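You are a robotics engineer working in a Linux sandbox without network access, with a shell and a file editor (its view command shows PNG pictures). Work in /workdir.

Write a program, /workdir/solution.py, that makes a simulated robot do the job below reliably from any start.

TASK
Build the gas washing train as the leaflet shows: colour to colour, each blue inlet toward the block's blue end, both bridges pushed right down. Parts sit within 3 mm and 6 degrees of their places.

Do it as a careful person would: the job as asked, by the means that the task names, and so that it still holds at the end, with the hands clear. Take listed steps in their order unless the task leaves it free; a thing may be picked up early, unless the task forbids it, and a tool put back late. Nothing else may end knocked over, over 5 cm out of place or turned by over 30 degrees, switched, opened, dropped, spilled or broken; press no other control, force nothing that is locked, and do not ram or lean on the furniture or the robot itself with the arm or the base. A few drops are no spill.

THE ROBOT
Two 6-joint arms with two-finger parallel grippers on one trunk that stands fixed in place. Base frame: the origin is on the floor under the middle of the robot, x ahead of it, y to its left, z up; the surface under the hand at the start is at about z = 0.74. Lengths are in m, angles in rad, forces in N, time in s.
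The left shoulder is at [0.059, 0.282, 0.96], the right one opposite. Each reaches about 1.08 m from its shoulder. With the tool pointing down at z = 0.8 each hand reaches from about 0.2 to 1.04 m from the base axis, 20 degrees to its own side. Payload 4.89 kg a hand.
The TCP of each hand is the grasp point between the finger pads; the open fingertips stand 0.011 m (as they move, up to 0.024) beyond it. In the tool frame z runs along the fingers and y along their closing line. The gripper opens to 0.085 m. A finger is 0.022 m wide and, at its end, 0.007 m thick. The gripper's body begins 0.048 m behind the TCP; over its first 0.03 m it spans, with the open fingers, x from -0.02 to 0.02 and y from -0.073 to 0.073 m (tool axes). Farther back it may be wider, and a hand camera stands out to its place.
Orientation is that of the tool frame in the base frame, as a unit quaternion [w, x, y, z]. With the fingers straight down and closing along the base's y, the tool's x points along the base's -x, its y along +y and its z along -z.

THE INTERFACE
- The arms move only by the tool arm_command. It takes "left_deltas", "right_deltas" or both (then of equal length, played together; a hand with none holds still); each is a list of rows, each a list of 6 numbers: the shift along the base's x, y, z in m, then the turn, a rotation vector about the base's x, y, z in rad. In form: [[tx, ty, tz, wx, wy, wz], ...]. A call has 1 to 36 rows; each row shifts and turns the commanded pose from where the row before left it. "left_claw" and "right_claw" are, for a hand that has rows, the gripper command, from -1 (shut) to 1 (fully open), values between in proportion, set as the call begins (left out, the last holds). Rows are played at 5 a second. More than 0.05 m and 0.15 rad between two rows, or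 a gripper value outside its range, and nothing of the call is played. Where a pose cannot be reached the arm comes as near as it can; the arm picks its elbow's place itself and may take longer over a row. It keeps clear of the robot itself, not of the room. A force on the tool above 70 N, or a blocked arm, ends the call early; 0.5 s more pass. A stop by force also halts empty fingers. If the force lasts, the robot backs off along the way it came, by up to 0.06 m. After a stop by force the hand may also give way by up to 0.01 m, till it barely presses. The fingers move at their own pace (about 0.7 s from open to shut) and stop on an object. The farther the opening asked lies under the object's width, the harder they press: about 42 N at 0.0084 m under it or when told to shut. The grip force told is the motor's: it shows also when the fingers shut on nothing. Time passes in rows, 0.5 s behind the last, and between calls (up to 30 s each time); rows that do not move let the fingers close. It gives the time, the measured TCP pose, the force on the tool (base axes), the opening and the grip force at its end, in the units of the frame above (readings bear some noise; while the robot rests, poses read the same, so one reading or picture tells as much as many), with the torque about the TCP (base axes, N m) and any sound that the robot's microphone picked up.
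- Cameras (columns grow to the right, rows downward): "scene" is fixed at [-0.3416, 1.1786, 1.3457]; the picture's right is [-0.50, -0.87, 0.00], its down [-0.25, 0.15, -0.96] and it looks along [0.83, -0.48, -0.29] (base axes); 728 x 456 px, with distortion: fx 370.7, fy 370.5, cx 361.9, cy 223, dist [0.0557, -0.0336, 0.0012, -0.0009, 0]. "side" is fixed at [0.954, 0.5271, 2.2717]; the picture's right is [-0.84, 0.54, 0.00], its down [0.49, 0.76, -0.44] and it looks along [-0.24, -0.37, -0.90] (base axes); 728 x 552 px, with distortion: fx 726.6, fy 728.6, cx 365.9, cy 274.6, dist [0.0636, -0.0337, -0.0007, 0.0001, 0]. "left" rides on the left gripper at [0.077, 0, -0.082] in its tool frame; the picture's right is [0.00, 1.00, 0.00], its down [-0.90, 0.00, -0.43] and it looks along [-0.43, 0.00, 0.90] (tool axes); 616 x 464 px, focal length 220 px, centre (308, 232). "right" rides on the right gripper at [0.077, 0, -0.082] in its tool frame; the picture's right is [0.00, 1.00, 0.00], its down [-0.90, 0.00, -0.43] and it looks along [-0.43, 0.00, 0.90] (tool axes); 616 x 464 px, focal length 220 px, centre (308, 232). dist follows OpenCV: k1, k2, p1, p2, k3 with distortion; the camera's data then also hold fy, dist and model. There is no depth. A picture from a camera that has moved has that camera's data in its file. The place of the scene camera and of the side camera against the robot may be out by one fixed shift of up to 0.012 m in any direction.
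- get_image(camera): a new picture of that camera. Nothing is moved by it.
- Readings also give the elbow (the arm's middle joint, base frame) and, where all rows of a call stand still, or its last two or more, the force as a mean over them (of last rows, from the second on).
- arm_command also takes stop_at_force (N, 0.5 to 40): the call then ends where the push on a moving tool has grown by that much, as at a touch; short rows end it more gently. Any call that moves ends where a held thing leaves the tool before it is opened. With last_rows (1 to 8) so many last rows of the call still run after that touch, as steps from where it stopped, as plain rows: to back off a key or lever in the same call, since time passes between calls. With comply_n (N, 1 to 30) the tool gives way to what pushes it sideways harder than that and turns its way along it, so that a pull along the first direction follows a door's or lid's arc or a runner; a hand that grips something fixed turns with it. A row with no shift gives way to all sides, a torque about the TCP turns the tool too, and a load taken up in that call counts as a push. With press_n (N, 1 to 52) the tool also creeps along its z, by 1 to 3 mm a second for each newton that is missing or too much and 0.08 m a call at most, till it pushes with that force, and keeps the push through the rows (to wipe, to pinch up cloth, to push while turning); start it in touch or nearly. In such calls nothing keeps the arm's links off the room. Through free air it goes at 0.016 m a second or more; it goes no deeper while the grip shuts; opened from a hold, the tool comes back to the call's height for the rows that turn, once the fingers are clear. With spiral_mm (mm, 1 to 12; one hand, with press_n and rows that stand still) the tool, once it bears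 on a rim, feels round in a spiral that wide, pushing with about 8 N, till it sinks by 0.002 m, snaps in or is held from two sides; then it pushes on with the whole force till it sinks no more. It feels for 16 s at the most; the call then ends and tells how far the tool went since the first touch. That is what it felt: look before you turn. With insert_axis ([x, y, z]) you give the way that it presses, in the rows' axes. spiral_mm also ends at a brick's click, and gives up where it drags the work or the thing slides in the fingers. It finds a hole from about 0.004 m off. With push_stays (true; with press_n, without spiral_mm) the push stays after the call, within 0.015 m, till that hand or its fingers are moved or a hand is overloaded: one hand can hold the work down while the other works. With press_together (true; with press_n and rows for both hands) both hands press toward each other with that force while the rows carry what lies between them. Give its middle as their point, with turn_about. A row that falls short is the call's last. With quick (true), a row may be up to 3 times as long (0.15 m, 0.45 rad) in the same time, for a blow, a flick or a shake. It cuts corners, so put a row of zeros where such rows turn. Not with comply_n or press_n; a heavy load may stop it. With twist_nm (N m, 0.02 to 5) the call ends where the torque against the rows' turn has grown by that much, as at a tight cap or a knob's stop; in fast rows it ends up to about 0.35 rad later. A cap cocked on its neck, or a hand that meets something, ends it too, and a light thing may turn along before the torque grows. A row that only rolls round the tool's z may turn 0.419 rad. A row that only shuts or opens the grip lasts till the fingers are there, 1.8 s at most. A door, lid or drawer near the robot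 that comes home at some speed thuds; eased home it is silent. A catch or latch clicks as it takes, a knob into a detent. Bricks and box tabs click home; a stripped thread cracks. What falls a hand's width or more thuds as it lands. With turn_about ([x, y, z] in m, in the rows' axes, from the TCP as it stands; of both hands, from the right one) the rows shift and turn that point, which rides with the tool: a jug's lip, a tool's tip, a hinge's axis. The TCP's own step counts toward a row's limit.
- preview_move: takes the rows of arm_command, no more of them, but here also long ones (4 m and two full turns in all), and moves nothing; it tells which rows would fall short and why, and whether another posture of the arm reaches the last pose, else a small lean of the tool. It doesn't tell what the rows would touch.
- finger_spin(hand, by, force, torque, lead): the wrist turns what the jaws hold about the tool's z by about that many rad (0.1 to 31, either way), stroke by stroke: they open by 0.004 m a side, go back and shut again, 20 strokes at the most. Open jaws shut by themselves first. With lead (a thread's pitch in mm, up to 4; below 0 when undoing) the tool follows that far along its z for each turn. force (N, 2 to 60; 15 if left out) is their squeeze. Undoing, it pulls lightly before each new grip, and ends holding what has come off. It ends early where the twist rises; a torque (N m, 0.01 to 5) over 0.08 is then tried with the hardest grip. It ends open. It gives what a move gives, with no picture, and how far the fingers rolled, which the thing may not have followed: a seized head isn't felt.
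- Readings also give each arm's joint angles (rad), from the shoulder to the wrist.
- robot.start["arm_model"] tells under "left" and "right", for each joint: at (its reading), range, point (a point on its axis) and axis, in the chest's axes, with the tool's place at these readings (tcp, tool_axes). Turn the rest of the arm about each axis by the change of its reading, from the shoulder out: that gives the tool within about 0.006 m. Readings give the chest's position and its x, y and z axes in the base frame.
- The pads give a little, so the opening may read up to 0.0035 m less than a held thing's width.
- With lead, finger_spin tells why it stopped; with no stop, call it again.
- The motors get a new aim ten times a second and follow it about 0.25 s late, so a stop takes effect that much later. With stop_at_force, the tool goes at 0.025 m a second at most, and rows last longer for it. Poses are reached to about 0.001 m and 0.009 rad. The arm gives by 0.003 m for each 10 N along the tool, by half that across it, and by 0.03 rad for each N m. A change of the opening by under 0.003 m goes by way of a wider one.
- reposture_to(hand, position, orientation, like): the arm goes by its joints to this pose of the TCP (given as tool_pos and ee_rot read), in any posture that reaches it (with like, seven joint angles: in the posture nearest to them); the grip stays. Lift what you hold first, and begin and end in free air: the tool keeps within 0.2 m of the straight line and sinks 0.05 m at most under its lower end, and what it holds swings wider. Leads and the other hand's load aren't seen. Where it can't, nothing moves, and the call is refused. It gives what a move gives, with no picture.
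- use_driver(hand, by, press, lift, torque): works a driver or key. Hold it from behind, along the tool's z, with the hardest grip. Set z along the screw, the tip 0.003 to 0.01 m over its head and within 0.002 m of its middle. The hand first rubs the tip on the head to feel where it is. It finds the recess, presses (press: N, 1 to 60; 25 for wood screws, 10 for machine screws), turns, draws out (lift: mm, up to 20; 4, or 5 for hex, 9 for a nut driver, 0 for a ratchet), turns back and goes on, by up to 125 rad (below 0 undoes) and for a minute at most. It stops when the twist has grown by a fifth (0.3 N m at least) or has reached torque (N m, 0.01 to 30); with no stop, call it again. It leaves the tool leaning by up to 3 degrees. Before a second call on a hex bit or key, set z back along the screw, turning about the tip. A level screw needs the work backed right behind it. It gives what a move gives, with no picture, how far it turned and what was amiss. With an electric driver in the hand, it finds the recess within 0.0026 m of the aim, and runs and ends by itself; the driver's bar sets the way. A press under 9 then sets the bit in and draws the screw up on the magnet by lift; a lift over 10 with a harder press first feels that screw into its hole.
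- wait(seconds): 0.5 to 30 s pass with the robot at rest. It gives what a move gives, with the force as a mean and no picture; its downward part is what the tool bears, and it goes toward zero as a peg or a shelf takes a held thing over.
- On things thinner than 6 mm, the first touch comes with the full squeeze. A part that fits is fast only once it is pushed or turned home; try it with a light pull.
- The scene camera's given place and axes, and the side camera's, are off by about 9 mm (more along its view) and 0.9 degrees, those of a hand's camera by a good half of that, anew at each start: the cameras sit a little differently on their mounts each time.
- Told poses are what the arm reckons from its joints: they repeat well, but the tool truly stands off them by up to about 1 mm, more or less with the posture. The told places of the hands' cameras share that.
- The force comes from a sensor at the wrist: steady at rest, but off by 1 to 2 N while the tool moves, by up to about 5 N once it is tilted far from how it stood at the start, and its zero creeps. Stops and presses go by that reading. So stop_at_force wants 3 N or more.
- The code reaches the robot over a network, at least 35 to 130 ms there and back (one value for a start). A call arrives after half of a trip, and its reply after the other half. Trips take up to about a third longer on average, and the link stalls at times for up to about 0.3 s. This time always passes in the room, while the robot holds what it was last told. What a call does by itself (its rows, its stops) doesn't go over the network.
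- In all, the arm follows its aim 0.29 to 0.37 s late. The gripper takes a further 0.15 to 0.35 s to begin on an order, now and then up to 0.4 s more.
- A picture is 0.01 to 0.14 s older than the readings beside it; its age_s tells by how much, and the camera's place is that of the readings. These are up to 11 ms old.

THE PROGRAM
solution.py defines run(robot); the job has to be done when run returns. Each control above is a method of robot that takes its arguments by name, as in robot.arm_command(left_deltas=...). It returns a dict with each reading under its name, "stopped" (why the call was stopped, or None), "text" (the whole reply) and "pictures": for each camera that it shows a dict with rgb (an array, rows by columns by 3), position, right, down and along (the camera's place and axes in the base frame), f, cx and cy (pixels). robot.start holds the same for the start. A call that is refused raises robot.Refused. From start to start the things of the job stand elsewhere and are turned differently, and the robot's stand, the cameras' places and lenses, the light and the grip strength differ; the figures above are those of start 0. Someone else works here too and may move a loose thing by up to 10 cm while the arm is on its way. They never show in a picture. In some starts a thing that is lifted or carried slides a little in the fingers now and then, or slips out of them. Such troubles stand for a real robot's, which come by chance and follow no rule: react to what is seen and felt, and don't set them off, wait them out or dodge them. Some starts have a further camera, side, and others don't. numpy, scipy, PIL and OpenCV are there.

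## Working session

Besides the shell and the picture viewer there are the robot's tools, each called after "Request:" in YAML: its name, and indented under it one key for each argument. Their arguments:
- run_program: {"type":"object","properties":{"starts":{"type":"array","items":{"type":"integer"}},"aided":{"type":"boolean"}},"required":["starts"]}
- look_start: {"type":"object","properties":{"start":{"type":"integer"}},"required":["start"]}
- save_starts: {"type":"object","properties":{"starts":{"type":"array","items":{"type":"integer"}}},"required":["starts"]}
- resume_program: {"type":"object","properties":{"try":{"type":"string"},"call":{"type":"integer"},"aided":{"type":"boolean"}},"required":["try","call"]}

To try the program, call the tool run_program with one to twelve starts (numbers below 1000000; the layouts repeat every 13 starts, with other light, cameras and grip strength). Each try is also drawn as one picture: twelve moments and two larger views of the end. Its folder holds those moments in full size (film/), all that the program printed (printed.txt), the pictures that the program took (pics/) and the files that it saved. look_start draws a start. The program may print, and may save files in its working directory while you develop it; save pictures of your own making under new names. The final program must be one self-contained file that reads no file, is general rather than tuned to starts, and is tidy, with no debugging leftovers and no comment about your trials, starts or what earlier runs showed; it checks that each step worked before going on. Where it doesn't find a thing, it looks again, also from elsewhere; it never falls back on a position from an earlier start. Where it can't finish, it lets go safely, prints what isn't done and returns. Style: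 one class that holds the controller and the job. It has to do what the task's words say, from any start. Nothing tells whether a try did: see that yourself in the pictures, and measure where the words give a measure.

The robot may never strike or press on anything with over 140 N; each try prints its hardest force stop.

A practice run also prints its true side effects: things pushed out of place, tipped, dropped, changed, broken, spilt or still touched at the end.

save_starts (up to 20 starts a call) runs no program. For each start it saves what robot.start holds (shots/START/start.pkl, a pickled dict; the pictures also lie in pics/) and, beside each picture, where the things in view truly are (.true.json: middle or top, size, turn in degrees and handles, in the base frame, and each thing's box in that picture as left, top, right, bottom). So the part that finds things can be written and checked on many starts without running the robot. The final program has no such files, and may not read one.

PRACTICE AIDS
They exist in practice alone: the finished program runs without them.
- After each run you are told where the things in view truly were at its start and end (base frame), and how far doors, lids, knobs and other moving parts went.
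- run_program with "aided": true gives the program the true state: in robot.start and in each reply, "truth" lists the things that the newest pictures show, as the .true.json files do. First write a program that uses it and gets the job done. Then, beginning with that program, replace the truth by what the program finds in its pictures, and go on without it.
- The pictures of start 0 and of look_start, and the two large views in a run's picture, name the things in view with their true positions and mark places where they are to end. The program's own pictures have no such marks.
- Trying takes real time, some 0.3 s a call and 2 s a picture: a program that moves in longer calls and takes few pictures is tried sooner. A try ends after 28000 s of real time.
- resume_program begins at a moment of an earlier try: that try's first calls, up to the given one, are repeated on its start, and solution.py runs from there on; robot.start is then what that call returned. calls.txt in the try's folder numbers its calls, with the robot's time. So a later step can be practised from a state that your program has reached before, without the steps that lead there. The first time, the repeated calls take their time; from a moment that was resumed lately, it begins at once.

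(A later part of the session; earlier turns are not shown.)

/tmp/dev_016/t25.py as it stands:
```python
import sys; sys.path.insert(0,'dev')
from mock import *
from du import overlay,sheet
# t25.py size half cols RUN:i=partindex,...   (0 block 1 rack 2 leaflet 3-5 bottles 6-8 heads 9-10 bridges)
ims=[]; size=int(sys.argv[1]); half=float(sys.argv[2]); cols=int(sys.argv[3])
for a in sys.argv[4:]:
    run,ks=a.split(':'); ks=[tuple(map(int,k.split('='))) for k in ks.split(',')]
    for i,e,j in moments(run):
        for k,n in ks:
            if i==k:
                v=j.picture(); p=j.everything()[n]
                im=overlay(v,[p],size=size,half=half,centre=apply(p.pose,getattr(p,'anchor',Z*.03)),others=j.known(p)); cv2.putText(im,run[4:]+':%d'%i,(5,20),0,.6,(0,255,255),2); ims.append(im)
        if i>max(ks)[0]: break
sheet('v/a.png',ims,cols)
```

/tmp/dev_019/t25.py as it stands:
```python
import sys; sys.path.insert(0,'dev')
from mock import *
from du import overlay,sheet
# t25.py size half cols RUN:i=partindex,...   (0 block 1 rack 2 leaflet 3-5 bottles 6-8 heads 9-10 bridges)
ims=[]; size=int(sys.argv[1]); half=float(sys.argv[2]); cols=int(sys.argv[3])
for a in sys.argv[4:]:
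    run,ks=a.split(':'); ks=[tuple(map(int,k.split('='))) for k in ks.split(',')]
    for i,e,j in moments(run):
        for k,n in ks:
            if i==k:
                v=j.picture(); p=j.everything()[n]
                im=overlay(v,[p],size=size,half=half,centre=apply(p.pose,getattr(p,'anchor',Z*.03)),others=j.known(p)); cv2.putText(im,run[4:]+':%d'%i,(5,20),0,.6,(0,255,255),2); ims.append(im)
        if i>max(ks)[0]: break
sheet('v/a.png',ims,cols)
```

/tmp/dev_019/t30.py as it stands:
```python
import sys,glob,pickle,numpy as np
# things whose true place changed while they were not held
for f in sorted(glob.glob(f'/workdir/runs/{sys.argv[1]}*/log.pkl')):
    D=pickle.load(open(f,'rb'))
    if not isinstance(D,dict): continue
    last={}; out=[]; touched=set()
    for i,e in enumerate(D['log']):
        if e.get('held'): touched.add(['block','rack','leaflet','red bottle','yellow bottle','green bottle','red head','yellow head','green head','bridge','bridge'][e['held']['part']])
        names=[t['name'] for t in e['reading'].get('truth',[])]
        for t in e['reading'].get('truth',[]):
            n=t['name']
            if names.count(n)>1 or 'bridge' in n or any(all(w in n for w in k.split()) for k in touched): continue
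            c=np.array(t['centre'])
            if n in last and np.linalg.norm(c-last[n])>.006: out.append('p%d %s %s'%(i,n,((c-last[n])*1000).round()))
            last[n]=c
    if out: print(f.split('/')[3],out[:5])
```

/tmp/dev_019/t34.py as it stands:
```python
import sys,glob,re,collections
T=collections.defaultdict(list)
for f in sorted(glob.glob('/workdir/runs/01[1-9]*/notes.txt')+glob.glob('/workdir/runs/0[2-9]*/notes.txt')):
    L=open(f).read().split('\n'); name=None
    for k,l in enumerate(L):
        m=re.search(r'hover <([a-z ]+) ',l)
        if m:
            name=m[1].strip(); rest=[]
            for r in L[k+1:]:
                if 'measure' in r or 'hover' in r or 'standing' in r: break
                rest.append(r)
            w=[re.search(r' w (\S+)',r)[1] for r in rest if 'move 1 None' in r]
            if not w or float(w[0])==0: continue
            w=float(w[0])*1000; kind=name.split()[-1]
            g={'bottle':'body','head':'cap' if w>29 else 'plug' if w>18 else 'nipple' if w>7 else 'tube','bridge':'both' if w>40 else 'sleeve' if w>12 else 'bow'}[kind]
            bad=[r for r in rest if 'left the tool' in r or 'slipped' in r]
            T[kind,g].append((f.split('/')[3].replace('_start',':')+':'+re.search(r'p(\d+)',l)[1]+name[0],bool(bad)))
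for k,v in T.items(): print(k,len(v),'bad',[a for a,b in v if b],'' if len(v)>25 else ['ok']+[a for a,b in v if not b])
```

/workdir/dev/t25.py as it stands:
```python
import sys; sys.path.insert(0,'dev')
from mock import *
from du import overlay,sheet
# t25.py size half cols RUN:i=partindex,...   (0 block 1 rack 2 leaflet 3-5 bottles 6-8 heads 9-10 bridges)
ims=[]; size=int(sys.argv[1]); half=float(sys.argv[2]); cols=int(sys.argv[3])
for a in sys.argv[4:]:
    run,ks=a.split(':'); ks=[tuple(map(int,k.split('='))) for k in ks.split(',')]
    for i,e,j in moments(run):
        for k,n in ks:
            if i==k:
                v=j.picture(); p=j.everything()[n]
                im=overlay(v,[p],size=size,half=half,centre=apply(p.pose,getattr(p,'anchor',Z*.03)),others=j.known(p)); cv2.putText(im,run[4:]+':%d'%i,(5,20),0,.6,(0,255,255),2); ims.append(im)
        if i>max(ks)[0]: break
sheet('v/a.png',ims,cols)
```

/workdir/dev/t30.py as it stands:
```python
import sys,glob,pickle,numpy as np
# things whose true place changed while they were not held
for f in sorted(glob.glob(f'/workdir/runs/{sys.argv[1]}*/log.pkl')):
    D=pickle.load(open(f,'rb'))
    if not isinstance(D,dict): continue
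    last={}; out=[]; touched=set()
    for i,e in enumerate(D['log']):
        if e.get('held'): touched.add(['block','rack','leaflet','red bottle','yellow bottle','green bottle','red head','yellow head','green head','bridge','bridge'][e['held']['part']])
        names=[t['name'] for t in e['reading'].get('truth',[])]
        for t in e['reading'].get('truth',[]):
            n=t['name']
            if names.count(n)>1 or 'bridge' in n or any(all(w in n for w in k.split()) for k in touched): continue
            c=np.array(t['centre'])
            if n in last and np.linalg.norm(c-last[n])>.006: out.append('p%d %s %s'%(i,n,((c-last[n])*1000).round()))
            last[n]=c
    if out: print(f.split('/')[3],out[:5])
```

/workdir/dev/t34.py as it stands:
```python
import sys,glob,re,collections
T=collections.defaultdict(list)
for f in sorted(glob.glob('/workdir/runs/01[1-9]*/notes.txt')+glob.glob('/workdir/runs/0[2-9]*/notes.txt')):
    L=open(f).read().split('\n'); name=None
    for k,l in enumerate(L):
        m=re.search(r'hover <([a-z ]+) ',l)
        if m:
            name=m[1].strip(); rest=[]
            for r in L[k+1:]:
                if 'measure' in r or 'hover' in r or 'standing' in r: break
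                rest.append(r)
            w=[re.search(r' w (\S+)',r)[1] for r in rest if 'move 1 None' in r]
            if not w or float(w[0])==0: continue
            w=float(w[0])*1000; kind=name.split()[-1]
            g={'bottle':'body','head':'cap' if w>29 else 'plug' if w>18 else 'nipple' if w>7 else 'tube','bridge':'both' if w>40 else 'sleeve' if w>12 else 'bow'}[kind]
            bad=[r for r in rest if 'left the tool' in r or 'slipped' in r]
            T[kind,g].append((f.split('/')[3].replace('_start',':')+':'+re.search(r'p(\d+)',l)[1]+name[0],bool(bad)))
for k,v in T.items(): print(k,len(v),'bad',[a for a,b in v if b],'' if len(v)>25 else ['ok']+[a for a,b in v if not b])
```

Request:
run_program:
  starts: [108,111,113,116]

```text
start 108: the program ran to its end; ended at 693 s after 272 calls; force stops 0; side effects: none; picture: runs/020_start108/film.png
truly, at the start (base frame, m): bottle block middle [0.641, -0.14, 0.757], turned -46.0 degrees; red banded gas bottle middle [0.622, -0.315, 0.792], turned -5.0 degrees; red bottle head middle [0.672, 0.216, 0.756], turned 18.0 degrees; yellow banded gas bottle middle [0.471, -0.129, 0.792], turned -36.0 degrees; yellow bottle head middle [0.574, 0.047, 0.823], turned -45.0 degrees; green banded gas bottle middle [0.483, 0.039, 0.792], turned -43.0 degrees; green bottle head middle [0.613, 0.087, 0.823], turned -45.0 degrees; glass bridge middle [0.641, 0.003, 0.781], turned 45.0 degrees; glass bridge middle [0.66, 0.177, 0.763], turned -45.0 degrees; right hotplate plug middle [0.663, 0.494, 0.786], turned -45.0 degrees; head rack middle [0.638, 0.062, 0.79], turned -45.0 degrees; ethanol wash bottle middle [0.762, 0.705, 0.99], turned -87.0 degrees; red wash bottle cap middle [0.765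, 0.737, 1.046], turned -87.0 degrees; coil spring middle [0.702, 0.731, 0.915], turned -133.0 degrees
truly, at the end (base frame, m): bottle block middle [0.641, -0.14, 0.757], turned -46.0 degrees; red banded gas bottle middle [0.59, -0.086, 0.801], turned 144.0 degrees; red bottle head middle [0.59, -0.085, 0.857], turned -45.0 degrees; yellow banded gas bottle middle [0.643, -0.143, 0.801], turned 118.0 degrees; yellow bottle head middle [0.642, -0.142, 0.837], turned -46.0 degrees; green banded gas bottle middle [0.696, -0.196, 0.801], turned -164.0 degrees; green bottle head middle [0.695, -0.195, 0.837], turned -46.0 degrees; glass bridge middle [0.617, -0.114, 0.915], turned -48.0 degrees; glass bridge middle [0.669, -0.169, 0.915], turned 136.0 degrees
The gas washing train is built.

start 111: the program ran to its end; ended at 542 s after 212 calls; force stops 0; side effects: none; picture: runs/020_start111/film.png
truly, at the start (base frame, m): bottle block middle [0.419, -0.572, 0.757], turned 85.0 degrees; red banded gas bottle middle [0.474, -0.766, 0.792], turned 55.0 degrees; red bottle head middle [0.651, -0.423, 0.843], turned -90.0 degrees; yellow banded gas bottle middle [0.418, -0.395, 0.792], turned 84.0 degrees; yellow bottle head middle [0.757, -0.503, 0.755], turned -167.0 degrees; green banded gas bottle middle [0.328, -0.39, 0.792], turned 101.0 degrees; green bottle head middle [0.595, -0.423, 0.823], turned -90.0 degrees; glass bridge middle [0.523, -0.481, 0.775], turned -29.0 degrees; glass bridge middle [0.66, -0.494, 0.775], turned 26.0 degrees; head rack middle [0.595, -0.458, 0.79], turned -90.0 degrees
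truly, at the end (base frame, m): bottle block middle [0.419, -0.572, 0.757], turned 85.0 degrees; red banded gas bottle middle [0.411, -0.646, 0.801], turned -26.0 degrees; red bottle head middle [0.412, -0.646, 0.857], turned 85.0 degrees; yellow banded gas bottle middle [0.419, -0.57, 0.801], turned 4.0 degrees; yellow bottle head middle [0.418, -0.57, 0.837], turned 85.0 degrees; green banded gas bottle middle [0.427, -0.494, 0.801], turned -39.0 degrees; green bottle head middle [0.426, -0.494, 0.837], turned 84.0 degrees; glass bridge middle [0.415, -0.608, 0.915], turned 86.0 degrees; glass bridge middle [0.422, -0.532, 0.915], turned 84.0 degrees; head rack middle [0.595, -0.458, 0.79], turned -90.0 degrees
The gas washing train is built.

start 113: the program ran to its end; ended at 708 s after 291 calls; force stops 0; side effects: none; picture: runs/020_start113/film.png
truly, at the start (base frame, m): bottle block middle [0.646, -0.121, 0.757], turned -90.0 degrees; red banded gas bottle middle [0.669, -0.422, 0.792], turned 145.0 degrees; red bottle head middle [0.87, 0.089, 0.757], turned 90.0 degrees; yellow banded gas bottle middle [0.555, 0.016, 0.792], turned -138.0 degrees; yellow bottle head middle [0.736, 0.04, 0.823], turned -88.0 degrees; green banded gas bottle middle [0.533, -0.22, 0.792], turned -177.0 degrees; green bottle head middle [0.792, 0.042, 0.823], turned -88.0 degrees; glass bridge middle [0.756, -0.038, 0.781], turned 2.0 degrees; glass bridge middle [0.889, -0.015, 0.77], turned -132.0 degrees; head rack middle [0.794, 0.007, 0.79], turned -88.0 degrees
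truly, at the end (base frame, m): bottle block middle [0.646, -0.121, 0.757], turned -90.0 degrees; red banded gas bottle middle [0.647, -0.048, 0.801], turned 99.0 degrees; red bottle head middle [0.647, -0.048, 0.857], turned -90.0 degrees; yellow banded gas bottle middle [0.647, -0.124, 0.801], turned -29.0 degrees; yellow bottle head middle [0.647, -0.123, 0.837], turned -90.0 degrees; green banded gas bottle middle [0.647, -0.199, 0.801], turned -80.0 degrees; green bottle head middle [0.647, -0.199, 0.837], turned -92.0 degrees; glass bridge middle [0.647, -0.086, 0.915], turned 91.0 degrees; glass bridge middle [0.648, -0.162, 0.915], turned 90.0 degrees
The gas washing train is built.

start 116: the program ran to its end; ended at 609 s after 237 calls; force stops 0; side effects: none; picture: runs/020_start116/film.png
truly, at the start (base frame, m): bottle block middle [0.394, -0.5, 0.757], turned -85.0 degrees; red banded gas bottle middle [0.299, -0.661, 0.792], turned -98.0 degrees; red bottle head middle [0.293, -0.352, 0.757], turned 162.0 degrees; yellow banded gas bottle middle [0.29, -0.59, 0.792], turned -158.0 degrees; yellow bottle head middle [0.651, -0.368, 0.806], turned 141.0 degrees; green banded gas bottle middle [0.307, -0.301, 0.792], turned -65.0 degrees; green bottle head middle [0.307, -0.387, 0.754], turned -41.0 degrees; glass bridge middle [0.505, -0.401, 0.781], turned 0.0 degrees; glass bridge middle [0.585, -0.401, 0.781], turned 0.0 degrees; head rack middle [0.545, -0.358, 0.79], turned -90.0 degrees; right hotplate plug middle [0.868, -0.07, 0.786], turned -90.0 degrees; gas train leaflet middle [0.681, -0.665, 0.873], turned -121.0 degrees
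truly, at the end (base frame, m): bottle block middle [0.394, -0.5, 0.757], turned -85.0 degrees; red banded gas bottle middle [0.387, -0.426, 0.801], turned 12.0 degrees; red bottle head middle [0.387, -0.425, 0.857], turned -84.0 degrees; yellow banded gas bottle middle [0.394, -0.502, 0.801], turned 36.0 degrees; yellow bottle head middle [0.395, -0.501, 0.837], turned -85.0 degrees; green banded gas bottle middle [0.399, -0.578, 0.801], turned 45.0 degrees; green bottle head middle [0.399, -0.577, 0.837], turned -84.0 degrees; glass bridge middle [0.397, -0.539, 0.915], turned 92.0 degrees; glass bridge middle [0.391, -0.464, 0.915], turned -84.0 degrees; head rack middle [0.545, -0.358, 0.79], turned -90.0 degrees
The gas washing train is built.
```

```bash
cd /workdir && cp solution.py dev/final_020.py.txt && grep -H -B3 -E "left the tool|has slipped" runs/01[1-9]*/notes.txt | grep -E "left the tool|slipped|gauge|DELIVER" | sed 's/runs\///; s/\/notes.txt//; s/stopped in row/row/; s/(right hand): the held thing//' | cut -c1-190; python3 dev/t34.py | cut -c1-300; cat dev/core.py | sed -n 60,310p
```

```text
011_start12:[135 p50 t338]   move 4 6 [0.3935, -0.5034, 0.9839] F [0.1, -1.1, -1.1] w 0 row 4  left the tool 
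011_start2-[163 p69 t425] gauge <green bottle [ 702.2 -231.   797.1] yaw 0.7 tilt 12.3 sup 0.15/26> 0.00 0.15 [ -8.3   6.9   7.2 137.4 164.7  -0.1]
011_start2:[163 p69 t425] SETBACK the green bottle has slipped
012_start0-[164 p78 t408] gauge <yellow bottle [452.6 -92.4 776.2] yaw 0.0 tilt 0.1 sup 1.00/36> 0.03 1.00 [ 0.  -0.   2.4 -0.   0.   0. ]
012_start0-[164 p78 t408] DELIVER 1.264e-18 [ 600.5 -120.5  749. ] lean 0
012_start0:[165 p78 t411]   move 16 None [0.5554, -0.1443, 0.896] F [1.1, -1.0, -0.6] w 0 row 14  left the tool 
012_start3:[133 p54 t335]   move 23 12 [0.4326, 0.0074, 0.8409] F [0.3, 0.4, 0.4] w 0 row 16  left the tool 
016_start37-[104 p48 t285] gauge <yellow bottle [ 331.5 -359.2  761. ] yaw -0.1 tilt 0.1 sup 0.22/106> 0.22 0.28 [-0.   0.  -2.2 -0.   0.   0. ]
016_start37:[104 p48 t285] SETBACK the yellow bottle has slipped
016_start37-[155 p67 t420] gauge <green bottle [ 278.  -431.   796.2] yaw 3.6 tilt 0.2 sup 0.00/18> 0.00 0.00 [0. 0. 0. 0. 0. 0.]
016_start37:[155 p67 t420] SETBACK the green bottle has slipped
018_start35-[243 p95 t582] gauge <bridge [ 647.1 -160.8  892.4] yaw -89.9 tilt 1.0 sup 0.00/60> 0.00 0.00 [ 0.2 -0.   0.   0.1 -4.4 -0.1]
018_start35:[243 p95 t582] SETBACK the bridge has slipped
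018_start47-[144 p58 t367] gauge <green head [851.  123.6 776.1] yaw 129.3 tilt 84.2 sup 0.00/0> 0.00 0.00 [0. 0. 0. 0. 0. 0.]
018_start47:[145 p58 t368]   move 1 None [0.8698, 0.1547, 0.8081] F [-1.8, -1.6, 1.5] w 0 row 1  left the tool 
018_start47:[145 p58 t368] SETBACK the green head has slipped
019_start2-[56 p27 t180] gauge <red bottle [ 625.2 -305.3  758.8] yaw 0.1 tilt 0.2 sup 0.64/107> 0.64 0.71 [-0.   0.  -0.3  0.  -0.  -0. ]
019_start2-[56 p27 t180] DELIVER -1.783e-17 [ 592.4 -139.3  749. ] lean 0
019_start2:[59 p27 t183]   move 80 None [0.6261, -0.2993, 0.8827] F [1.0, 0.1, -0.1] w 0 row 10  left the tool 
019_start4:[124 p51 t364]   move 11 12 [0.6975, -0.0613, 0.8067] F [-0.3, -0.1, 0.5] w 0 row 9  left the tool 
019_start4-[153 p63 t454] gauge <green bottle [633.  -37.6 817.3] yaw 45.8 tilt 97.8 sup 0.35/26> 0.00 0.35 [ -3.8   0.4   8.8  43.2 134.6  12.4]
019_start4:[155 p63 t461] SETBACK the green bottle has slipped
019_start7-[91 p40 t259] gauge <green bottle [ 329.1 -391.1  758.4] yaw -4.9 tilt 0.1 sup 0.17/110> 0.17 0.22 [-0.  -0.  -3.8 -0.   0.   0. ]
019_start7:[93 p40 t261] SETBACK the green bottle has slipped
('bottle', 'body') 135 bad ['011:2:68g', '012:0:77y', '016:37:47y', '016:37:66g', '019:2:26r', '019:4:51g', '019:4:62g', '019:7:39g'] 
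('head', 'nipple') 18 bad ['018:47:57g'] ['ok', '011:0:31r', '011:0:78g', '011:12:31r', '011:12:61g', '016:26:33r', '016:26:70g', '017:26:38r', '017:31:72g', '017:37:53y', '017:37:63g', '018:35:52r', '018:38:38r', '018:38:62g', '018:44:60g', '018:50:50y', '018:50:59g', '019:5:92g']
('head', 'cap') 144 bad ['011:12:48y', '012:3:54y'] 
('bridge', 'bow') 61 bad ['018:35:92b'] 
('head', 'tube') 7 bad [] ['ok', '012:1:94r', '012:1:125g', '013:1:75g', '016:34:54g', '017:32:52y', '018:35:47r', '019:1:90g']
('bridge', 'both') 6 bad [] ['ok', '016:26:113b', '017:26:107b', '017:26:112b', '019:1:176b', '019:1:181b', '019:3:135b']
('head', 'plug') 4 bad [] ['ok', '017:27:36r', '017:27:70g', '019:1:42r', '019:7:84y']
('bridge', 'sleeve') 2 bad [] ['ok', '017:30:72b', '019:4:140b']
def ring(count):
    angles = np.arange(count) * 2 * np.pi / count
    return np.c_[np.cos(angles), np.sin(angles), np.zeros(count)]


def solid(points, sides, skin, pose, tone=None, clear=False):
    """A convex piece: its corners, its faces, closer bounds with bevels, and points spread over its surface."""
    normals = np.vstack([ring(sides), Z, -Z, unit(ring(8) + Z), unit(ring(8) - Z), ring(4) @ turn(Z * np.pi / 4)])
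    points, normals = apply(pose, points), normals @ pose[:3, :3].T
    centre, bounds = (points.min(0) + points.max(0)) / 2, np.c_[normals, -(points @ normals.T).max(0)]
    return Record(points=points, planes=bounds[:sides + 2], bounds=bounds, skin=apply(pose, skin), tone=tone,
                  clear=clear, centre=centre, radius=np.linalg.norm(points - centre, axis=1).max())


def lathe(profile, x=0.0, y=0.0, z=0.0, lean=0.0, tone=None, clear=False):
    """A round piece from (radius, height) pairs in millimetres, its axis leaning toward x."""
    radii, heights = np.array(profile).T * MM
    points = np.vstack([ring(36) * radius + Z * height for radius, height in zip(radii, heights)])
    skin = np.vstack([ring(int(radii.max() / MM) + 2) * np.interp(height, heights, radii) + Z * height
                      for height in np.linspace(heights[0], heights[-1], int(np.ptp(heights) / (6 * MM)) + 2)])
    return solid(points, 12, skin, frame(turn(Y * np.radians(lean)), np.array([x, y, z]) * MM), tone, clear)


def box(xs, ys, zs, pose=np.eye(4)):
    points = np.array(list(itertools.product(xs, ys, zs))) * MM
    return solid(points, 4, points, pose)


def edge_marks(corners, tone=None, normal=Z, closed=True, step=4.0):
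    """Samples of a flat outline that runs anticlockwise round its normal: point, way out, normal."""
    corners = np.array(corners, float)
    rows = []
    for a, b in list(zip(corners, np.roll(corners, -1, 0)))[:None if closed else -1]:
        count = max(1, int(np.linalg.norm(b - a) / step))
        out = unit(np.cross(b - a, normal))
        rows += [np.r_[(a + (b - a) * (i + 0.5) / count) * MM, out, normal] for i in range(count)]
    return Record(rows=np.array(rows), tone=tone)


def rectangle_marks(xs, ys, z, tone=None, step=4.0):
    return edge_marks([(xs[i], ys[j], z) for i, j in ((0, 0), (1, 0), (1, 1), (0, 1))], tone, step=step)


def circle_marks(x, y, z, radius, tone=None, count=24):
    out = ring(count)
    return Record(rows=np.c_[(out * radius + (x, y, z)) * MM, out, np.tile(Z, (count, 1))], tone=tone)


def band_marks(radius, zs, tone, count=72):
    out = ring(count)
    rows = [np.c_[(out * radius + Z * z) * MM, np.tile(way, (count, 1)), out] for z, way in zip(zs, (-Z, Z))]
    return Record(rows=np.vstack(rows), tone=tone)


def ramp(values, low, high):
    return np.clip((values - low) / (high - low), 0, 1)


def white_gains(rgb):
    pixels = cv2.blur(rgb, (5, 5)).reshape(-1, 3).astype(np.float32)
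    top, low = pixels.max(1), pixels.min(1)
    pixels = pixels[(top < 245) & (top > 60) & (top - low < 0.22 * top)]
    if len(pixels) < 500:
        return np.ones(3, np.float32)
    bright = pixels[pixels[:, 1] >= np.quantile(pixels[:, 1], 0.85)]
    white = np.median(bright, axis=0)
    return np.clip(white.mean() / white, 0.85, 1.18).astype(np.float32)


def tone_maps(image):
    hue, sat, val = cv2.split(cv2.cvtColor(cv2.GaussianBlur(image, (0, 0), 0.6), cv2.COLOR_RGB2HSV))
    lit = ramp(sat * val, 12, 24)

    def near(middle, width):
        return ramp(np.abs((hue - middle + 180) % 360 - 180), width + 8, width)

    maps = {"red": near(2, 14) * ramp(sat, 0.28, 0.45) * lit,
            "yellow": near(47, 10) * ramp(sat, 0.36, 0.52) * ramp(sat * val, 40, 70),
            "green": near(135, 28) * ramp(sat, 0.18, 0.33) * lit,
            "blue": near(226, 11) * ramp(sat, 0.42, 0.54) * lit,
            "white": ramp(sat, 0.3, 0.2) * ramp(val, 70, 130) * ramp(image[..., 0] / (image[..., 2] + 1), 0.9, 0.98)}
    return {tone: values.astype(np.float32) for tone, values in maps.items()}


def sample(image, pixels):
    shape = pixels.shape[:-1]
    flat = pixels.reshape(-1, 2).astype(np.float32)
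    padded = np.zeros((-(-len(flat) // 512) * 512, 2), np.float32)
    padded[:len(flat)] = flat
    values = cv2.remap(image, padded.reshape(-1, 512, 2), None, cv2.INTER_LINEAR)
    return values.reshape(len(padded), *image.shape[2:])[:len(flat)].reshape(shape + image.shape[2:])


def camera_pose(view):
    return view.told @ view.trim


def project(view, local):
    depth = np.maximum(local[..., 2:], 0.01)
    return local[..., :2] / depth * view.focal + view.centre


def pixels_of(view, points):
    return project(view, apply(invert(camera_pose(view)), points))


def hidden(eye, points, parts, skip=()):
    """Which points have a solid of the parts between themselves and the eye."""
    result = np.zeros(len(points), bool)
    for part in parts:
        back = invert(part.pose)
        start, rays = apply(back, eye), (points - eye) @ part.pose[:3, :3]
        lengths = np.linalg.norm(rays, axis=1)
        for body in part.solids:
            if any(body is other for other in skip):
                continue
            to_centre = body.centre - start
            along = rays @ to_centre / lengths
            close = np.flatnonzero(to_centre @ to_centre - along ** 2 < body.radius ** 2)
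            if not len(close):
                continue
            height = body.planes[:, :3] @ start + body.planes[:, 3] + 0.3 * MM
            slope = rays[close] @ body.planes[:, :3].T
            crossing = -height / np.where(np.abs(slope) < 1e-9, 1e-9, slope)
            enter = np.where(slope < -1e-9, crossing, 0).max(1)
            leave = np.where(slope >= -1e-9, crossing, 9).min(1)
            result[close] |= (enter < leave) & (enter < 1 - 0.5 * MM / lengths[close])
    return result


def outlines(part, view, others):
    """Visible edge samples of a part: (tone, points in the base frame, pixels, normals in the picture)."""
    camera = camera_pose(view)
    eye, to_camera = camera[:3, 3], invert(camera) @ part.pose
    groups = []
    for body in part.solids:
        local = apply(to_camera, body.points)
        end_on = abs(unit(local.mean(0)) @ to_camera[:3, 2]) > 0.7
        if body.tone is None or local[:, 2].min() < 0.02 or part.kind == "bottle" and end_on:
            continue
        flat = project(view, local)
        order = cv2.convexHull(flat.astype(np.float32), returnPoints=False)[:, 0]
        order = np.r_[order, order[0]]
        steps = np.diff(flat[order], axis=0)
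        run = np.r_[0, np.cumsum(np.linalg.norm(steps, axis=1) + 1e-9)]
        count = int(np.clip(run[-1] / 2.0, 8, 70))
        at = (np.arange(count) + 0.5) * run[-1] / count
        side = np.searchsorted(run, at) - 1
        share = ((at - run[side]) / (run[side + 1] - run[side]))[:, None]
        points = body.points[order[side]] * (1 - share) + body.points[order[side + 1]] * share
        groups.append((body, body.tone, points, unit(steps[side][:, ::-1] * (1, -1))))
    for marks in part.marks:
        points, out, normal = np.split(marks.rows, 3, axis=1)
        facing = np.sum(unit(apply(invert(part.pose), eye) - points) * normal, axis=1) > 0.25
        facing &= apply(to_camera, points)[:, 2] > 0.075
        points, out, normal = points[facing], out[facing], normal[facing]
        here, across, along = (project(view, apply(to_camera, points + step * MM))
                               for step in (0, out, np.cross(normal, out)))
        normals = unit((along - here)[:, ::-1] * (1, -1))
        normals *= np.sign(np.sum(normals * (across - here), axis=1, keepdims=True))
        groups.append((None, marks.tone, points, normals))
    found, glass = [], [body for body in part.solids if body.clear]
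    for body, tone, points, normals in groups:
        if not len(points):
            continue
        points = apply(part.pose, points)
        pixels = pixels_of(view, points)
        keep = sample(view.open, pixels) > 0.99
        keep[keep] = ~hidden(eye, points[keep], others + [part] * (part.kind != "bottle"), [body] + glass)
        if keep.any():
            found.append((tone, points[keep], pixels[keep], normals[keep]))
    return found


def find_edges(view, tone, pixels, normals, reach):
    """Along each normal, the offset in pixels of the best edge of that tone, and its strength."""
    offsets = np.arange(-reach - 2.5, reach + 2.51, 0.5)
    line = pixels[:, None] + normals[:, None] * offsets[:, None]
    colours = sample(view.image, line)
    contrast = np.linalg.norm(colours[:, 7:-3] - colours[:, 3:-7], axis=2)
    strength = contrast / (contrast + 25)
    if tone not in (None, "any"):
        inside = sample(view.maps[tone.removeprefix("pale ")], line)
        drop = inside[:, 2:-8] - inside[:, 8:-2]
        if tone in TINTS:
            tints = (colours - colours.mean(2, keepdims=True)) / (colours.sum(2, keepdims=True) + 30)
            own, change = tints[:, 2:-8], tints[:, 2:-8] - tints[:, 8:-2]
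            drop = np.maximum(drop, ramp(change @ TINTS[tone], 0.02, 0.08) * ramp(unit(change) @ TINTS[tone], 0.6, 0.8)
                              * ramp(unit(own) @ TINTS[tone], 0.75, 0.9))
        if tone == "white":
            brighter = colours[:, 3:-7].min(2) > colours[:, 7:-3].min(2)
            drop = np.maximum(drop, 0.7 * inside[:, 2:-8] * brighter)
        strength = strength * np.clip(drop, 0, 1)
    best = np.argmax(strength * np.exp(-0.5 * (offsets[5:-5] / (reach + 0.5)) ** 2), axis=1)
    rows = np.arange(len(best))
    window = colours[rows[:, None], best[:, None] + np.arange(11)]
    slopes = np.diff(window, axis=1)
    slopes = np.maximum(np.einsum("nkc,nc->nk", slopes, unit(slopes[:, 3:7].sum(1))), 0)
    slopes = np.maximum(slopes - 0.3 * slopes[:, 2:8].max(1, keepdims=True), 0) * (0.3, 0.7, 1, 1, 1, 1, 1, 1, 0.7, 0.3)
    fine = slopes @ (np.arange(10) - 4.5) / (slopes.sum(1) + 1e-6) * 0.5
    return offsets[best + 5] + fine, strength[rows, best]


def refine(parts, views, others=(), reaches=(5, 3, 2, 1.5), trim=None):
    """Fits the parts' poses to the edges in the views; with trim, a camera's mount too.

    part.slack holds how far each of its six freedoms may go, in the axes part.basis.
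    Each part gets .support, the share of its visible outline that lies on an edge."""
    count = 6 * len(parts) + 6
    slack = np.concatenate([part.slack for part in parts] + [[6 * MM] * 3 + [0.012] * 3])
    stiffness = 1 / np.maximum(slack, 1e-7) ** 2
    total = np.zeros(count)
    for reach in reaches:
        rows, misses, weights, owners = [], [], [], []
        for view in views:
            camera = camera_pose(view)
            for index, part in enumerate(parts):
                rest = [other for other in list(parts) + list(others) if other is not part]
                basis = part.pose @ part.basis
                for tone, points, pixels, normals in outlines(part, view, rest):
                    miss, strength = find_edges(view, tone, pixels, normals, reach)
                    local = apply(invert(camera), points)
                    pull = np.c_[normals, -np.sum(normals * local[:, :2], axis=1) / local[:, 2]]
                    pull *= view.focal / local[:, 2:]
                    own = pull @ camera[:3, :3].T @ basis[:3, :3]
                    row = np.zeros((len(points), count))
                    row[:, 6 * index:6 * index + 6] = np.c_[own, np.cross(apply(invert(basis), points), own)]
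                    if view.trim is trim:
                        row[:, -6:] = -np.c_[pull, np.cross(local, pull)]
                    rows.append(row)
                    misses.append(miss)
                    weights.append(ramp(strength, 0.12, 0.45) * (0.6 if tone in ("white", "any", None) else 1))
                    owners.append(np.full(len(points), index))
        if not rows:
            for part in parts:
                part.support, part.samples = 0.0, 0
            return
        rows, misses, weights, owners = (np.concatenate(a) for a in (rows, misses, weights, owners))
        step = np.zeros(count)
        for scale in np.array([1.0, 0.6, 0.4, 0.3, 0.3]) * reach:
            robust = weights / (1 + ((misses - rows @ step) / scale) ** 2) ** 2
            step = np.linalg.solve(rows.T @ (rows * robust[:, None]) + np.diag(stiffness),
                                   rows.T @ (robust * misses) - stiffness * total)
        total += step
        on_edge = (np.abs(misses - rows @ step) < 1.0) & (weights > 0.2)
        for index, part in enumerate(parts):
            part.pose = part.pose @ part.basis @ twist(step[6 * index:6 * index + 6]) @ invert(part.basis)
            part.samples = int(np.sum(owners == index))
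            part.support = on_edge[owners == index].sum() / max(part.samples, 1)
        if trim is not None:
            trim[:] = trim @ twist(step[-6:])
```

```bash
cd /workdir && python3 dev/t30.py 019 2>&1 | cut -c1-200 | tail; echo; grep -B4 -A22 "SETBACK the yellow bottle has moved" runs/019_start5/notes.txt | grep -v "standing\|bundled" | cut -c1-170 | head -14; echo; grep -B14 -A12 "no room" runs/019_start1/notes.txt | cut -c1-190; grep -A8 "block is not" runs/019_start1/notes.txt | cut -c1-170
```

```text
[61 p27 t169] measure <yellow bottle [ 338.6 -525.9  749.1] yaw -71.9 tilt 0.0 sup 0.64/42>
[61 p27 t169] found <yellow bottle [ 334.2 -537.1  766.5] yaw -0.4 tilt 3.0 sup 0.95/44>
[61 p27 t169] PLAN <yellow bottle [ 334.2 -537.1  766.5] yaw -0.4 tilt 3.0 sup 0.00/0> right -1.309 0.515 lean 0.05321 1.49e-08
[63 p28 t178] hover <yellow bottle [ 334.2 -537.1  766.5] yaw -0.4 tilt 3.0 sup 0.00/22> [-0. -0.  0.  0. -0.  0.]
[63 p28 t178] SETBACK the yellow bottle has moved
[80 p36 t213] found <yellow bottle [ 338.4 -524.3  748.1] yaw -0.7 tilt 0.9 sup 0.88/300>
[80 p36 t213] found <green bottle [ 309.3 -358.4  739.7] yaw -3.4 tilt 1.8 sup 0.89/255>
[80 p36 t213] found <red head [ 515.9 -594.5  756.3] yaw -120.1 tilt 90.0 sup 0.92/591>
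[80 p36 t213] found <yellow head [ 732.1 -338.   757.2] yaw -54.0 tilt 83.3 sup 0.81/453>
[80 p36 t213] found <green head [ 452.6 -335.1  756.4] yaw 127.3 tilt 81.2 sup 0.82/411>
[80 p36 t213] found <bridge [ 505.6 -450.7  758.5] yaw 0.0 tilt 0.4 sup 0.99/256>
[80 p36 t213] found <bridge [ 592.5 -423.3  752.6] yaw -166.3 tilt 1.2 sup 0.92/197>
[82 p37 t241]    block <block [ 338.4 -525.   740. ] yaw 93.1 tilt 0.0 sup 0.99/207>
[82 p37 t241] measure <yellow bottle [ 338.8 -525.4  748.2] yaw -0.7 tilt 0.0 sup 0.97/40>

[224 p84 t608] gauge <yellow head [ 567.5 -204.9  856.1] yaw -36.5 tilt 0.2 sup 0.51/169> 0.51 0.57 [ -1.5   0.4  -3.6  -4.3 -21.   -3.7]
[224 p84 t608]    block <block [ 567.2 -204.4  740. ] yaw -36.8 tilt 0.0 sup 0.98/130>
[224 p84 t608]    host <yellow bottle [ 567.1 -204.7  748.6] yaw -1.4 tilt 0.0 sup 0.97/31> [ 0.1 -0.1 -0.   0.   0.  -0. ]
[224 p84 t608]    error [-0.4  0.2  0.2  3.6  1.3 -5. ]
[226 p84 t611]   move 5 5 [0.567, -0.2037, 0.8807] F [-0.4, -0.6, 0.1] w 0.0337 stopped in row 5 F 
[227 p85 t611] gauge <yellow head [ 567.2 -204.2  856.6] yaw -36.2 tilt 2.1 sup 0.55/169> 0.46 0.55 [-0.   0.1  1.8 13.1 37.3  6.3]
[227 p85 t611]    left -0.3629 -0.3629 1.862
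[233 p87 t623]    block <block [ 567.3 -204.4  740.1] yaw -36.7 tilt 0.0 sup 0.99/350>
[233 p87 t623] measure <yellow head [ 567.  -204.2  854.9] yaw -36.5 tilt 0.0 sup 0.89/249>
[237 p89 t632] measure <green head [694.7 111.8 768. ] yaw 151.8 tilt 72.7 sup 0.84/250>
[237 p89 t632] PLAN <green head [694.7 111.8 768. ] yaw 151.8 tilt 72.7 sup 0.00/0> right None 7.671 lean 0.1465 0.3028
[239 p90 t643] hover <green head [694.4 112.  767.8] yaw 151.8 tilt 72.8 sup 0.63/216> [-0.3  0.2 -0.2 -0.2 -0.3 -0.5]
[241 p90 t649]   move 1 None [0.7301, 0.1398, 0.7723] F [-0.4, -0.8, 0.2] w 0.0059  
[243 p91 t654] gauge <green head [693.4 113.  859.6] yaw 152.2 tilt 72.6 sup 0.58/255> 0.58 0.66 [ -0.1   0.8   2.  -25.5 -15.6  -0.4]
[243 p91 t654] SETBACK there is no room to put the green head down
[244 p91 t655]   move 1 None [0.7305, 0.1398, 0.8638] F [-0.4, -1.0, -0.3] w 0.0059  
[253 p95 t685] standing <block [568.   38.8 740. ] yaw 143.9 tilt 0.0 sup 0.23/503>
[254 p96 t685] standing <block [658.3  47.7 737. ] yaw 45.6 tilt 0.3 sup 0.38/254>
[255 p97 t685] standing <block [ 559.3 -219.3  750.5] yaw -36.8 tilt 0.6 sup 0.94/134>
[272 p105 t726] calibrated <block [ 569.3 -209.9  740. ] yaw -35.4 tilt 0.0 sup 0.63/390> [ -2.5  -6.8  -3.3  15.6  20.4 -18.2] 8
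[272 p105 t726] SETBACK the block is not where it was seen
[273 p105 t728]   move 1 None [0.477, -0.3381, 1.0603] F [-0.2, -0.6, -0.2] w 0.0059  
[275 p106 t729] standing <block [ 563.  -201.9  743.2] yaw -37.1 tilt 0.4 sup 0.92/186>
[292 p114 t768] calibrated <block [ 567.8 -204.6  740. ] yaw -36.9 tilt 0.0 sup 0.99/311> [-1.7 -4.6  0.5  5.4  3.4 -1.4] 8
[292 p114 t768] bundled [-1.5 -2.9  0.8  9.2  3.3 -2.5] [1.0, 1.0, 0.81, 0.86, 0.92, 0.82, 0.87, 1.0, 1.0]
[292 p114 t768] standing <rack [628.   71.4 740. ] yaw -44.6 tilt 0.0 sup 1.00/866>
[300 p118 t793] standing <rack [627.9  71.4 740. ] yaw -44.6 tilt 0.0 sup 0.99/1020>
[272 p105 t726] SETBACK the block is not where it was seen
[273 p105 t728]   move 1 None [0.477, -0.3381, 1.0603] F [-0.2, -0.6, -0.2] w 0.0059  
[275 p106 t729] standing <block [ 563.  -201.9  743.2] yaw -37.1 tilt 0.4 sup 0.92/186>
[292 p114 t768] calibrated <block [ 567.8 -204.6  740. ] yaw -36.9 tilt 0.0 sup 0.99/311> [-1.7 -4.6  0.5  5.4  3.4 -1.4] 8
[292 p114 t768] bundled [-1.5 -2.9  0.8  9.2  3.3 -2.5] [1.0, 1.0, 0.81, 0.86, 0.92, 0.82, 0.87, 1.0, 1.0]
[292 p114 t768] standing <rack [628.   71.4 740. ] yaw -44.6 tilt 0.0 sup 1.00/866>
[300 p118 t793] standing <rack [627.9  71.4 740. ] yaw -44.6 tilt 0.0 sup 0.99/1020>
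[300 p118 t793] standing <leaflet [981.3 -43.4 740.1] yaw -88.6 tilt 0.0 sup 0.89/338>
[300 p118 t793] bundled [-1.9 -3.   0.7  9.   4.2 -2.8] [0.99, 0.99]
```

```bash
cd /workdir && cat dev/kin.py; sed -n 1,58p dev/core.py; cat dev/t12.py; cat dev/t4.py
```

```text
from core import *


def arm_of(model, chest):
    """Link lengths of an arm, and the mirror that makes a right arm of it."""
    points, axes = np.array(model["point"]) + chest, np.array(model["axis"])
    across = axes[1]

    def planar(a, b):
        return np.linalg.norm(np.cross(b - a, across))

    tcp = np.array(model["tcp"]) + chest
    tool_z = np.array(model["tool_axes"])[:, 2]
    wrist_link = np.linalg.norm(np.cross(points[6] - points[5], tool_z))
    hand = (tcp - points[5]) @ tool_z
    mirror = np.array([1.0, axes[0][2], 1.0])
    return Record(base=points[0] * mirror, mirror=mirror, offset=abs((points[5] - points[0]) @ across),
                  upper=planar(points[1], points[3]), fore=planar(points[3], points[4]),
                  wrist=wrist_link, hand=hand, limits=np.delete(np.array(model["range"]), 2, 0))


def joints_for(arm, poses):
    """Joint angles for tool poses, elbow up; not-a-number where a pose is out of reach."""
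    tool_x, tool_z = poses[..., :3, 0] * arm.mirror, poses[..., :3, 2] * arm.mirror
    wrist = poses[..., :3, 3] * arm.mirror - arm.hand * tool_z - arm.base
    with np.errstate(invalid="ignore"):
        pan = np.arctan2(wrist[..., 1], wrist[..., 0]) - np.arcsin(arm.offset / np.hypot(wrist[..., 0], wrist[..., 1]))
        out = np.stack([np.cos(pan), np.sin(pan), 0 * pan], -1)
        across = np.cross(Z, out)
        link = unit(np.cross(tool_z, across))
        reach = np.sum((wrist - arm.wrist * link) * out, -1)
        rise = (wrist - arm.wrist * link)[..., 2]
        elbow = np.arccos((reach ** 2 + rise ** 2 - arm.upper ** 2 - arm.fore ** 2) / (2 * arm.upper * arm.fore))
        lift = np.arctan2(reach, rise) - np.arctan2(arm.fore * np.sin(elbow), arm.upper + arm.fore * np.cos(elbow))
        pitch = np.arctan2(-link[..., 2], np.sum(link * out, -1))
        swing = np.arccos(np.sum(tool_z * across, -1))
        roll = np.arctan2(np.sum(tool_x * np.cross(link, tool_z), -1), -np.sum(tool_x * link, -1))
    return np.stack([pan, lift, elbow, lift + elbow - pitch, swing, roll], -1)


def arm_shape(arm, joints):
    """Tool poses, and the places of shoulder, elbow (two sides), forearm end, wrist corner and wrist."""
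    pan, lift, elbow, bend, swing, roll = np.moveaxis(joints[..., None], -2, 0)
    out = np.concatenate([np.cos(pan), np.sin(pan), 0 * pan], -1)
    across = np.cross(Z, out)
    pitch = lift + elbow - bend
    link = np.cos(pitch) * out - np.sin(pitch) * Z
    knee = arm.base + arm.upper * (np.sin(lift) * out + np.cos(lift) * Z)
    end = knee + arm.fore * (np.sin(lift + elbow) * out + np.cos(lift + elbow) * Z)
    side = arm.offset * across
    wrist = end + side + arm.wrist * link
    tool_z = np.cos(swing) * across + np.sin(swing) * np.cross(across, link)
    tool_x = -np.cos(roll) * link + np.sin(roll) * np.cross(link, tool_z)
    tool_x, tool_z, tcp = (vector * arm.mirror for vector in (tool_x, tool_z, wrist + arm.hand * tool_z))
    poses = np.zeros(joints.shape[:-1] + (4, 4))
    poses[..., :3, :] = np.stack([tool_x, np.cross(tool_z, tool_x), tool_z, tcp], -1)
    poses[..., 3, 3] = 1
    return poses, np.stack([arm.base + side, knee + side, knee, end, end + side, wrist], -2) * arm.mirror


def finger_reach(width):
    """How far the fingertips stand beyond the TCP at an opening."""
    return np.sqrt(0.0575 ** 2 - (width / 2 - 0.0057) ** 2) - 0.033
import functools
import itertools
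from types import SimpleNamespace as Record

import cv2
import numpy as np
from scipy import ndimage
from scipy.spatial.transform import Rotation

X, Y, Z = np.eye(3)
MM = 0.001
FREE = 1.0
TINTS = {"pale red": (0.82, -0.41, -0.41), "pale yellow": (0.53, 0.27, -0.8), "pale green": (-0.63, 0.77, -0.14)}


def frame(rotation=np.eye(3), position=(0, 0, 0)):
    pose = np.eye(4)
    pose[:3, :3] = rotation
    pose[:3, 3] = position
    return pose


def turn(vector):
    return Rotation.from_rotvec(vector).as_matrix()


def shift(vector):
    return frame(position=vector)


def twist(six):
    return frame(turn(six[3:]), six[:3])


def upright(position, yaw):
    return frame(turn(Z * yaw), position)


def yaw_of(pose):
    return np.arctan2(pose[1, 0], pose[0, 0])


def tilt_of(pose):
    return np.arccos(np.clip(pose[2, 2], -1, 1))


def invert(pose):
    return np.linalg.inv(pose)


def apply(pose, points):
    return np.asarray(points) @ pose[:3, :3].T + pose[:3, 3]


def unit(vectors):
    vectors = np.asarray(vectors, float)
    return vectors / (np.linalg.norm(vectors, axis=-1, keepdims=True) + 1e-12)

import sys; sys.path.insert(0,'dev')
from mock import *
from du import overlay,sheet
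ims=[]; size=int(sys.argv[1]); half=float(sys.argv[2]); cols=int(sys.argv[3])
for a in sys.argv[4:]:
    run,ks=a.split(':'); ks=list(map(int,ks.split(',')))
    for i,e,j in moments(run):
        if i in ks:
            v=j.picture()
            if j.held:
                p=j.held.part; c=apply(p.pose,p.anchor); P=[p]
            else: P=j.known(j.leaflet,j.rack,j.block); c=camera_pose(v)[:3,3]+camera_pose(v)[:3,2]*.2
            im=overlay(v,P,size=size,half=half,centre=c,others=[q for q in j.known() if not any(q is r for r in P)]); cv2.putText(im,run[4:]+':%d'%i,(5,20),0,.6,(0,255,255),2); ims.append(im)
sheet('v/a.png',ims,cols)
import sys; sys.path.insert(0,'dev')
from mock import *
from truth import truth
import os
for s in map(int,sys.argv[1:]):
    j=replay(f'007_start{s}'); T=truth(s); V=j.all[2:]; j.note=lambda *a:None
    f=f'v/poses{s}.pkl'
    if not os.path.exists(f):
        j.find_loose(j.loose,V,(j.block.pose[:3,3]+j.rack.pose[:3,3])/2,.55); pickle.dump([p.pose for p in j.loose],open(f,'wb'))
        print('L',s,['-' if p.pose is None else '%.0f,%.0f'%against(p,p.pose,T) for p in j.loose])
    for p,q in zip(j.loose,pickle.load(open(f,'rb'))): p.pose=q
    j.sides=table_sides(V,np.array([j.block.pose[:3,3],j.rack.pose[:3,3]]),.74); assert len(j.sides)==3,j.sides
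    j.table_points=[p.pose[:3,3] for p in j.known()]; j.room_points.append(j.shoulder('left')+(.3,0,0))
    out=[]
    for p in j.loose:
        if p.kind not in os.environ.get("K","bottle head bridge"): p.pose=j.seat(p); continue
        for k in range(4):
            if p.pose is None or j.seat(p) is None: break
            t=time.time()
            try: pl=j.plan(p); fin=pl.turn is not None
            except RuntimeError as e: out.append('!!'+str(e)); p.pose=j.seat(p); break
            G=invert(pl.grip)
            out.append('%s%s %s c%.1f l%.0f/%.0f w%.0f+%.0f%s%s'%(pl.part.name[0]+pl.part.kind[:2],'' if fin else '~',pl.hand[0],pl.cost,np.degrees(lean_of(pl.part.pose@G)),np.degrees(lean_of(pl.goal@G)),pl.width*1000,(pl.opening-pl.width)*1000,
               ' turn' if fin and p.kind=='head' and abs(yaw_of(invert(j.seat(p))@pl.goal))>.01 else '',' %.0fs'%(time.time()-t) if time.time()-t>3 else ''))
            pl.part.pose=j.seat(p) if fin else pl.goal
            if fin: break
        else: p.pose=j.seat(p)
    print('L',s,' | '.join(out),flush=True)
```

```bash
cd /workdir && python3 dev/t12.py 400 110 3 019_start7:40 016_start37:48 019_start2:27 && cp v/a.png v/b.png && python3 dev/t25.py 400 300 3 019_start1:92=0,93=0,94=0,95=0 019_start5:27=4 && python3 -c "
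import cv2,numpy as np
a=cv2.imread('v/a.png');b=cv2.imread('v/b.png');cv2.imwrite('v/a.png',np.vstack([b,a]))"
```

```text
(no output)
```

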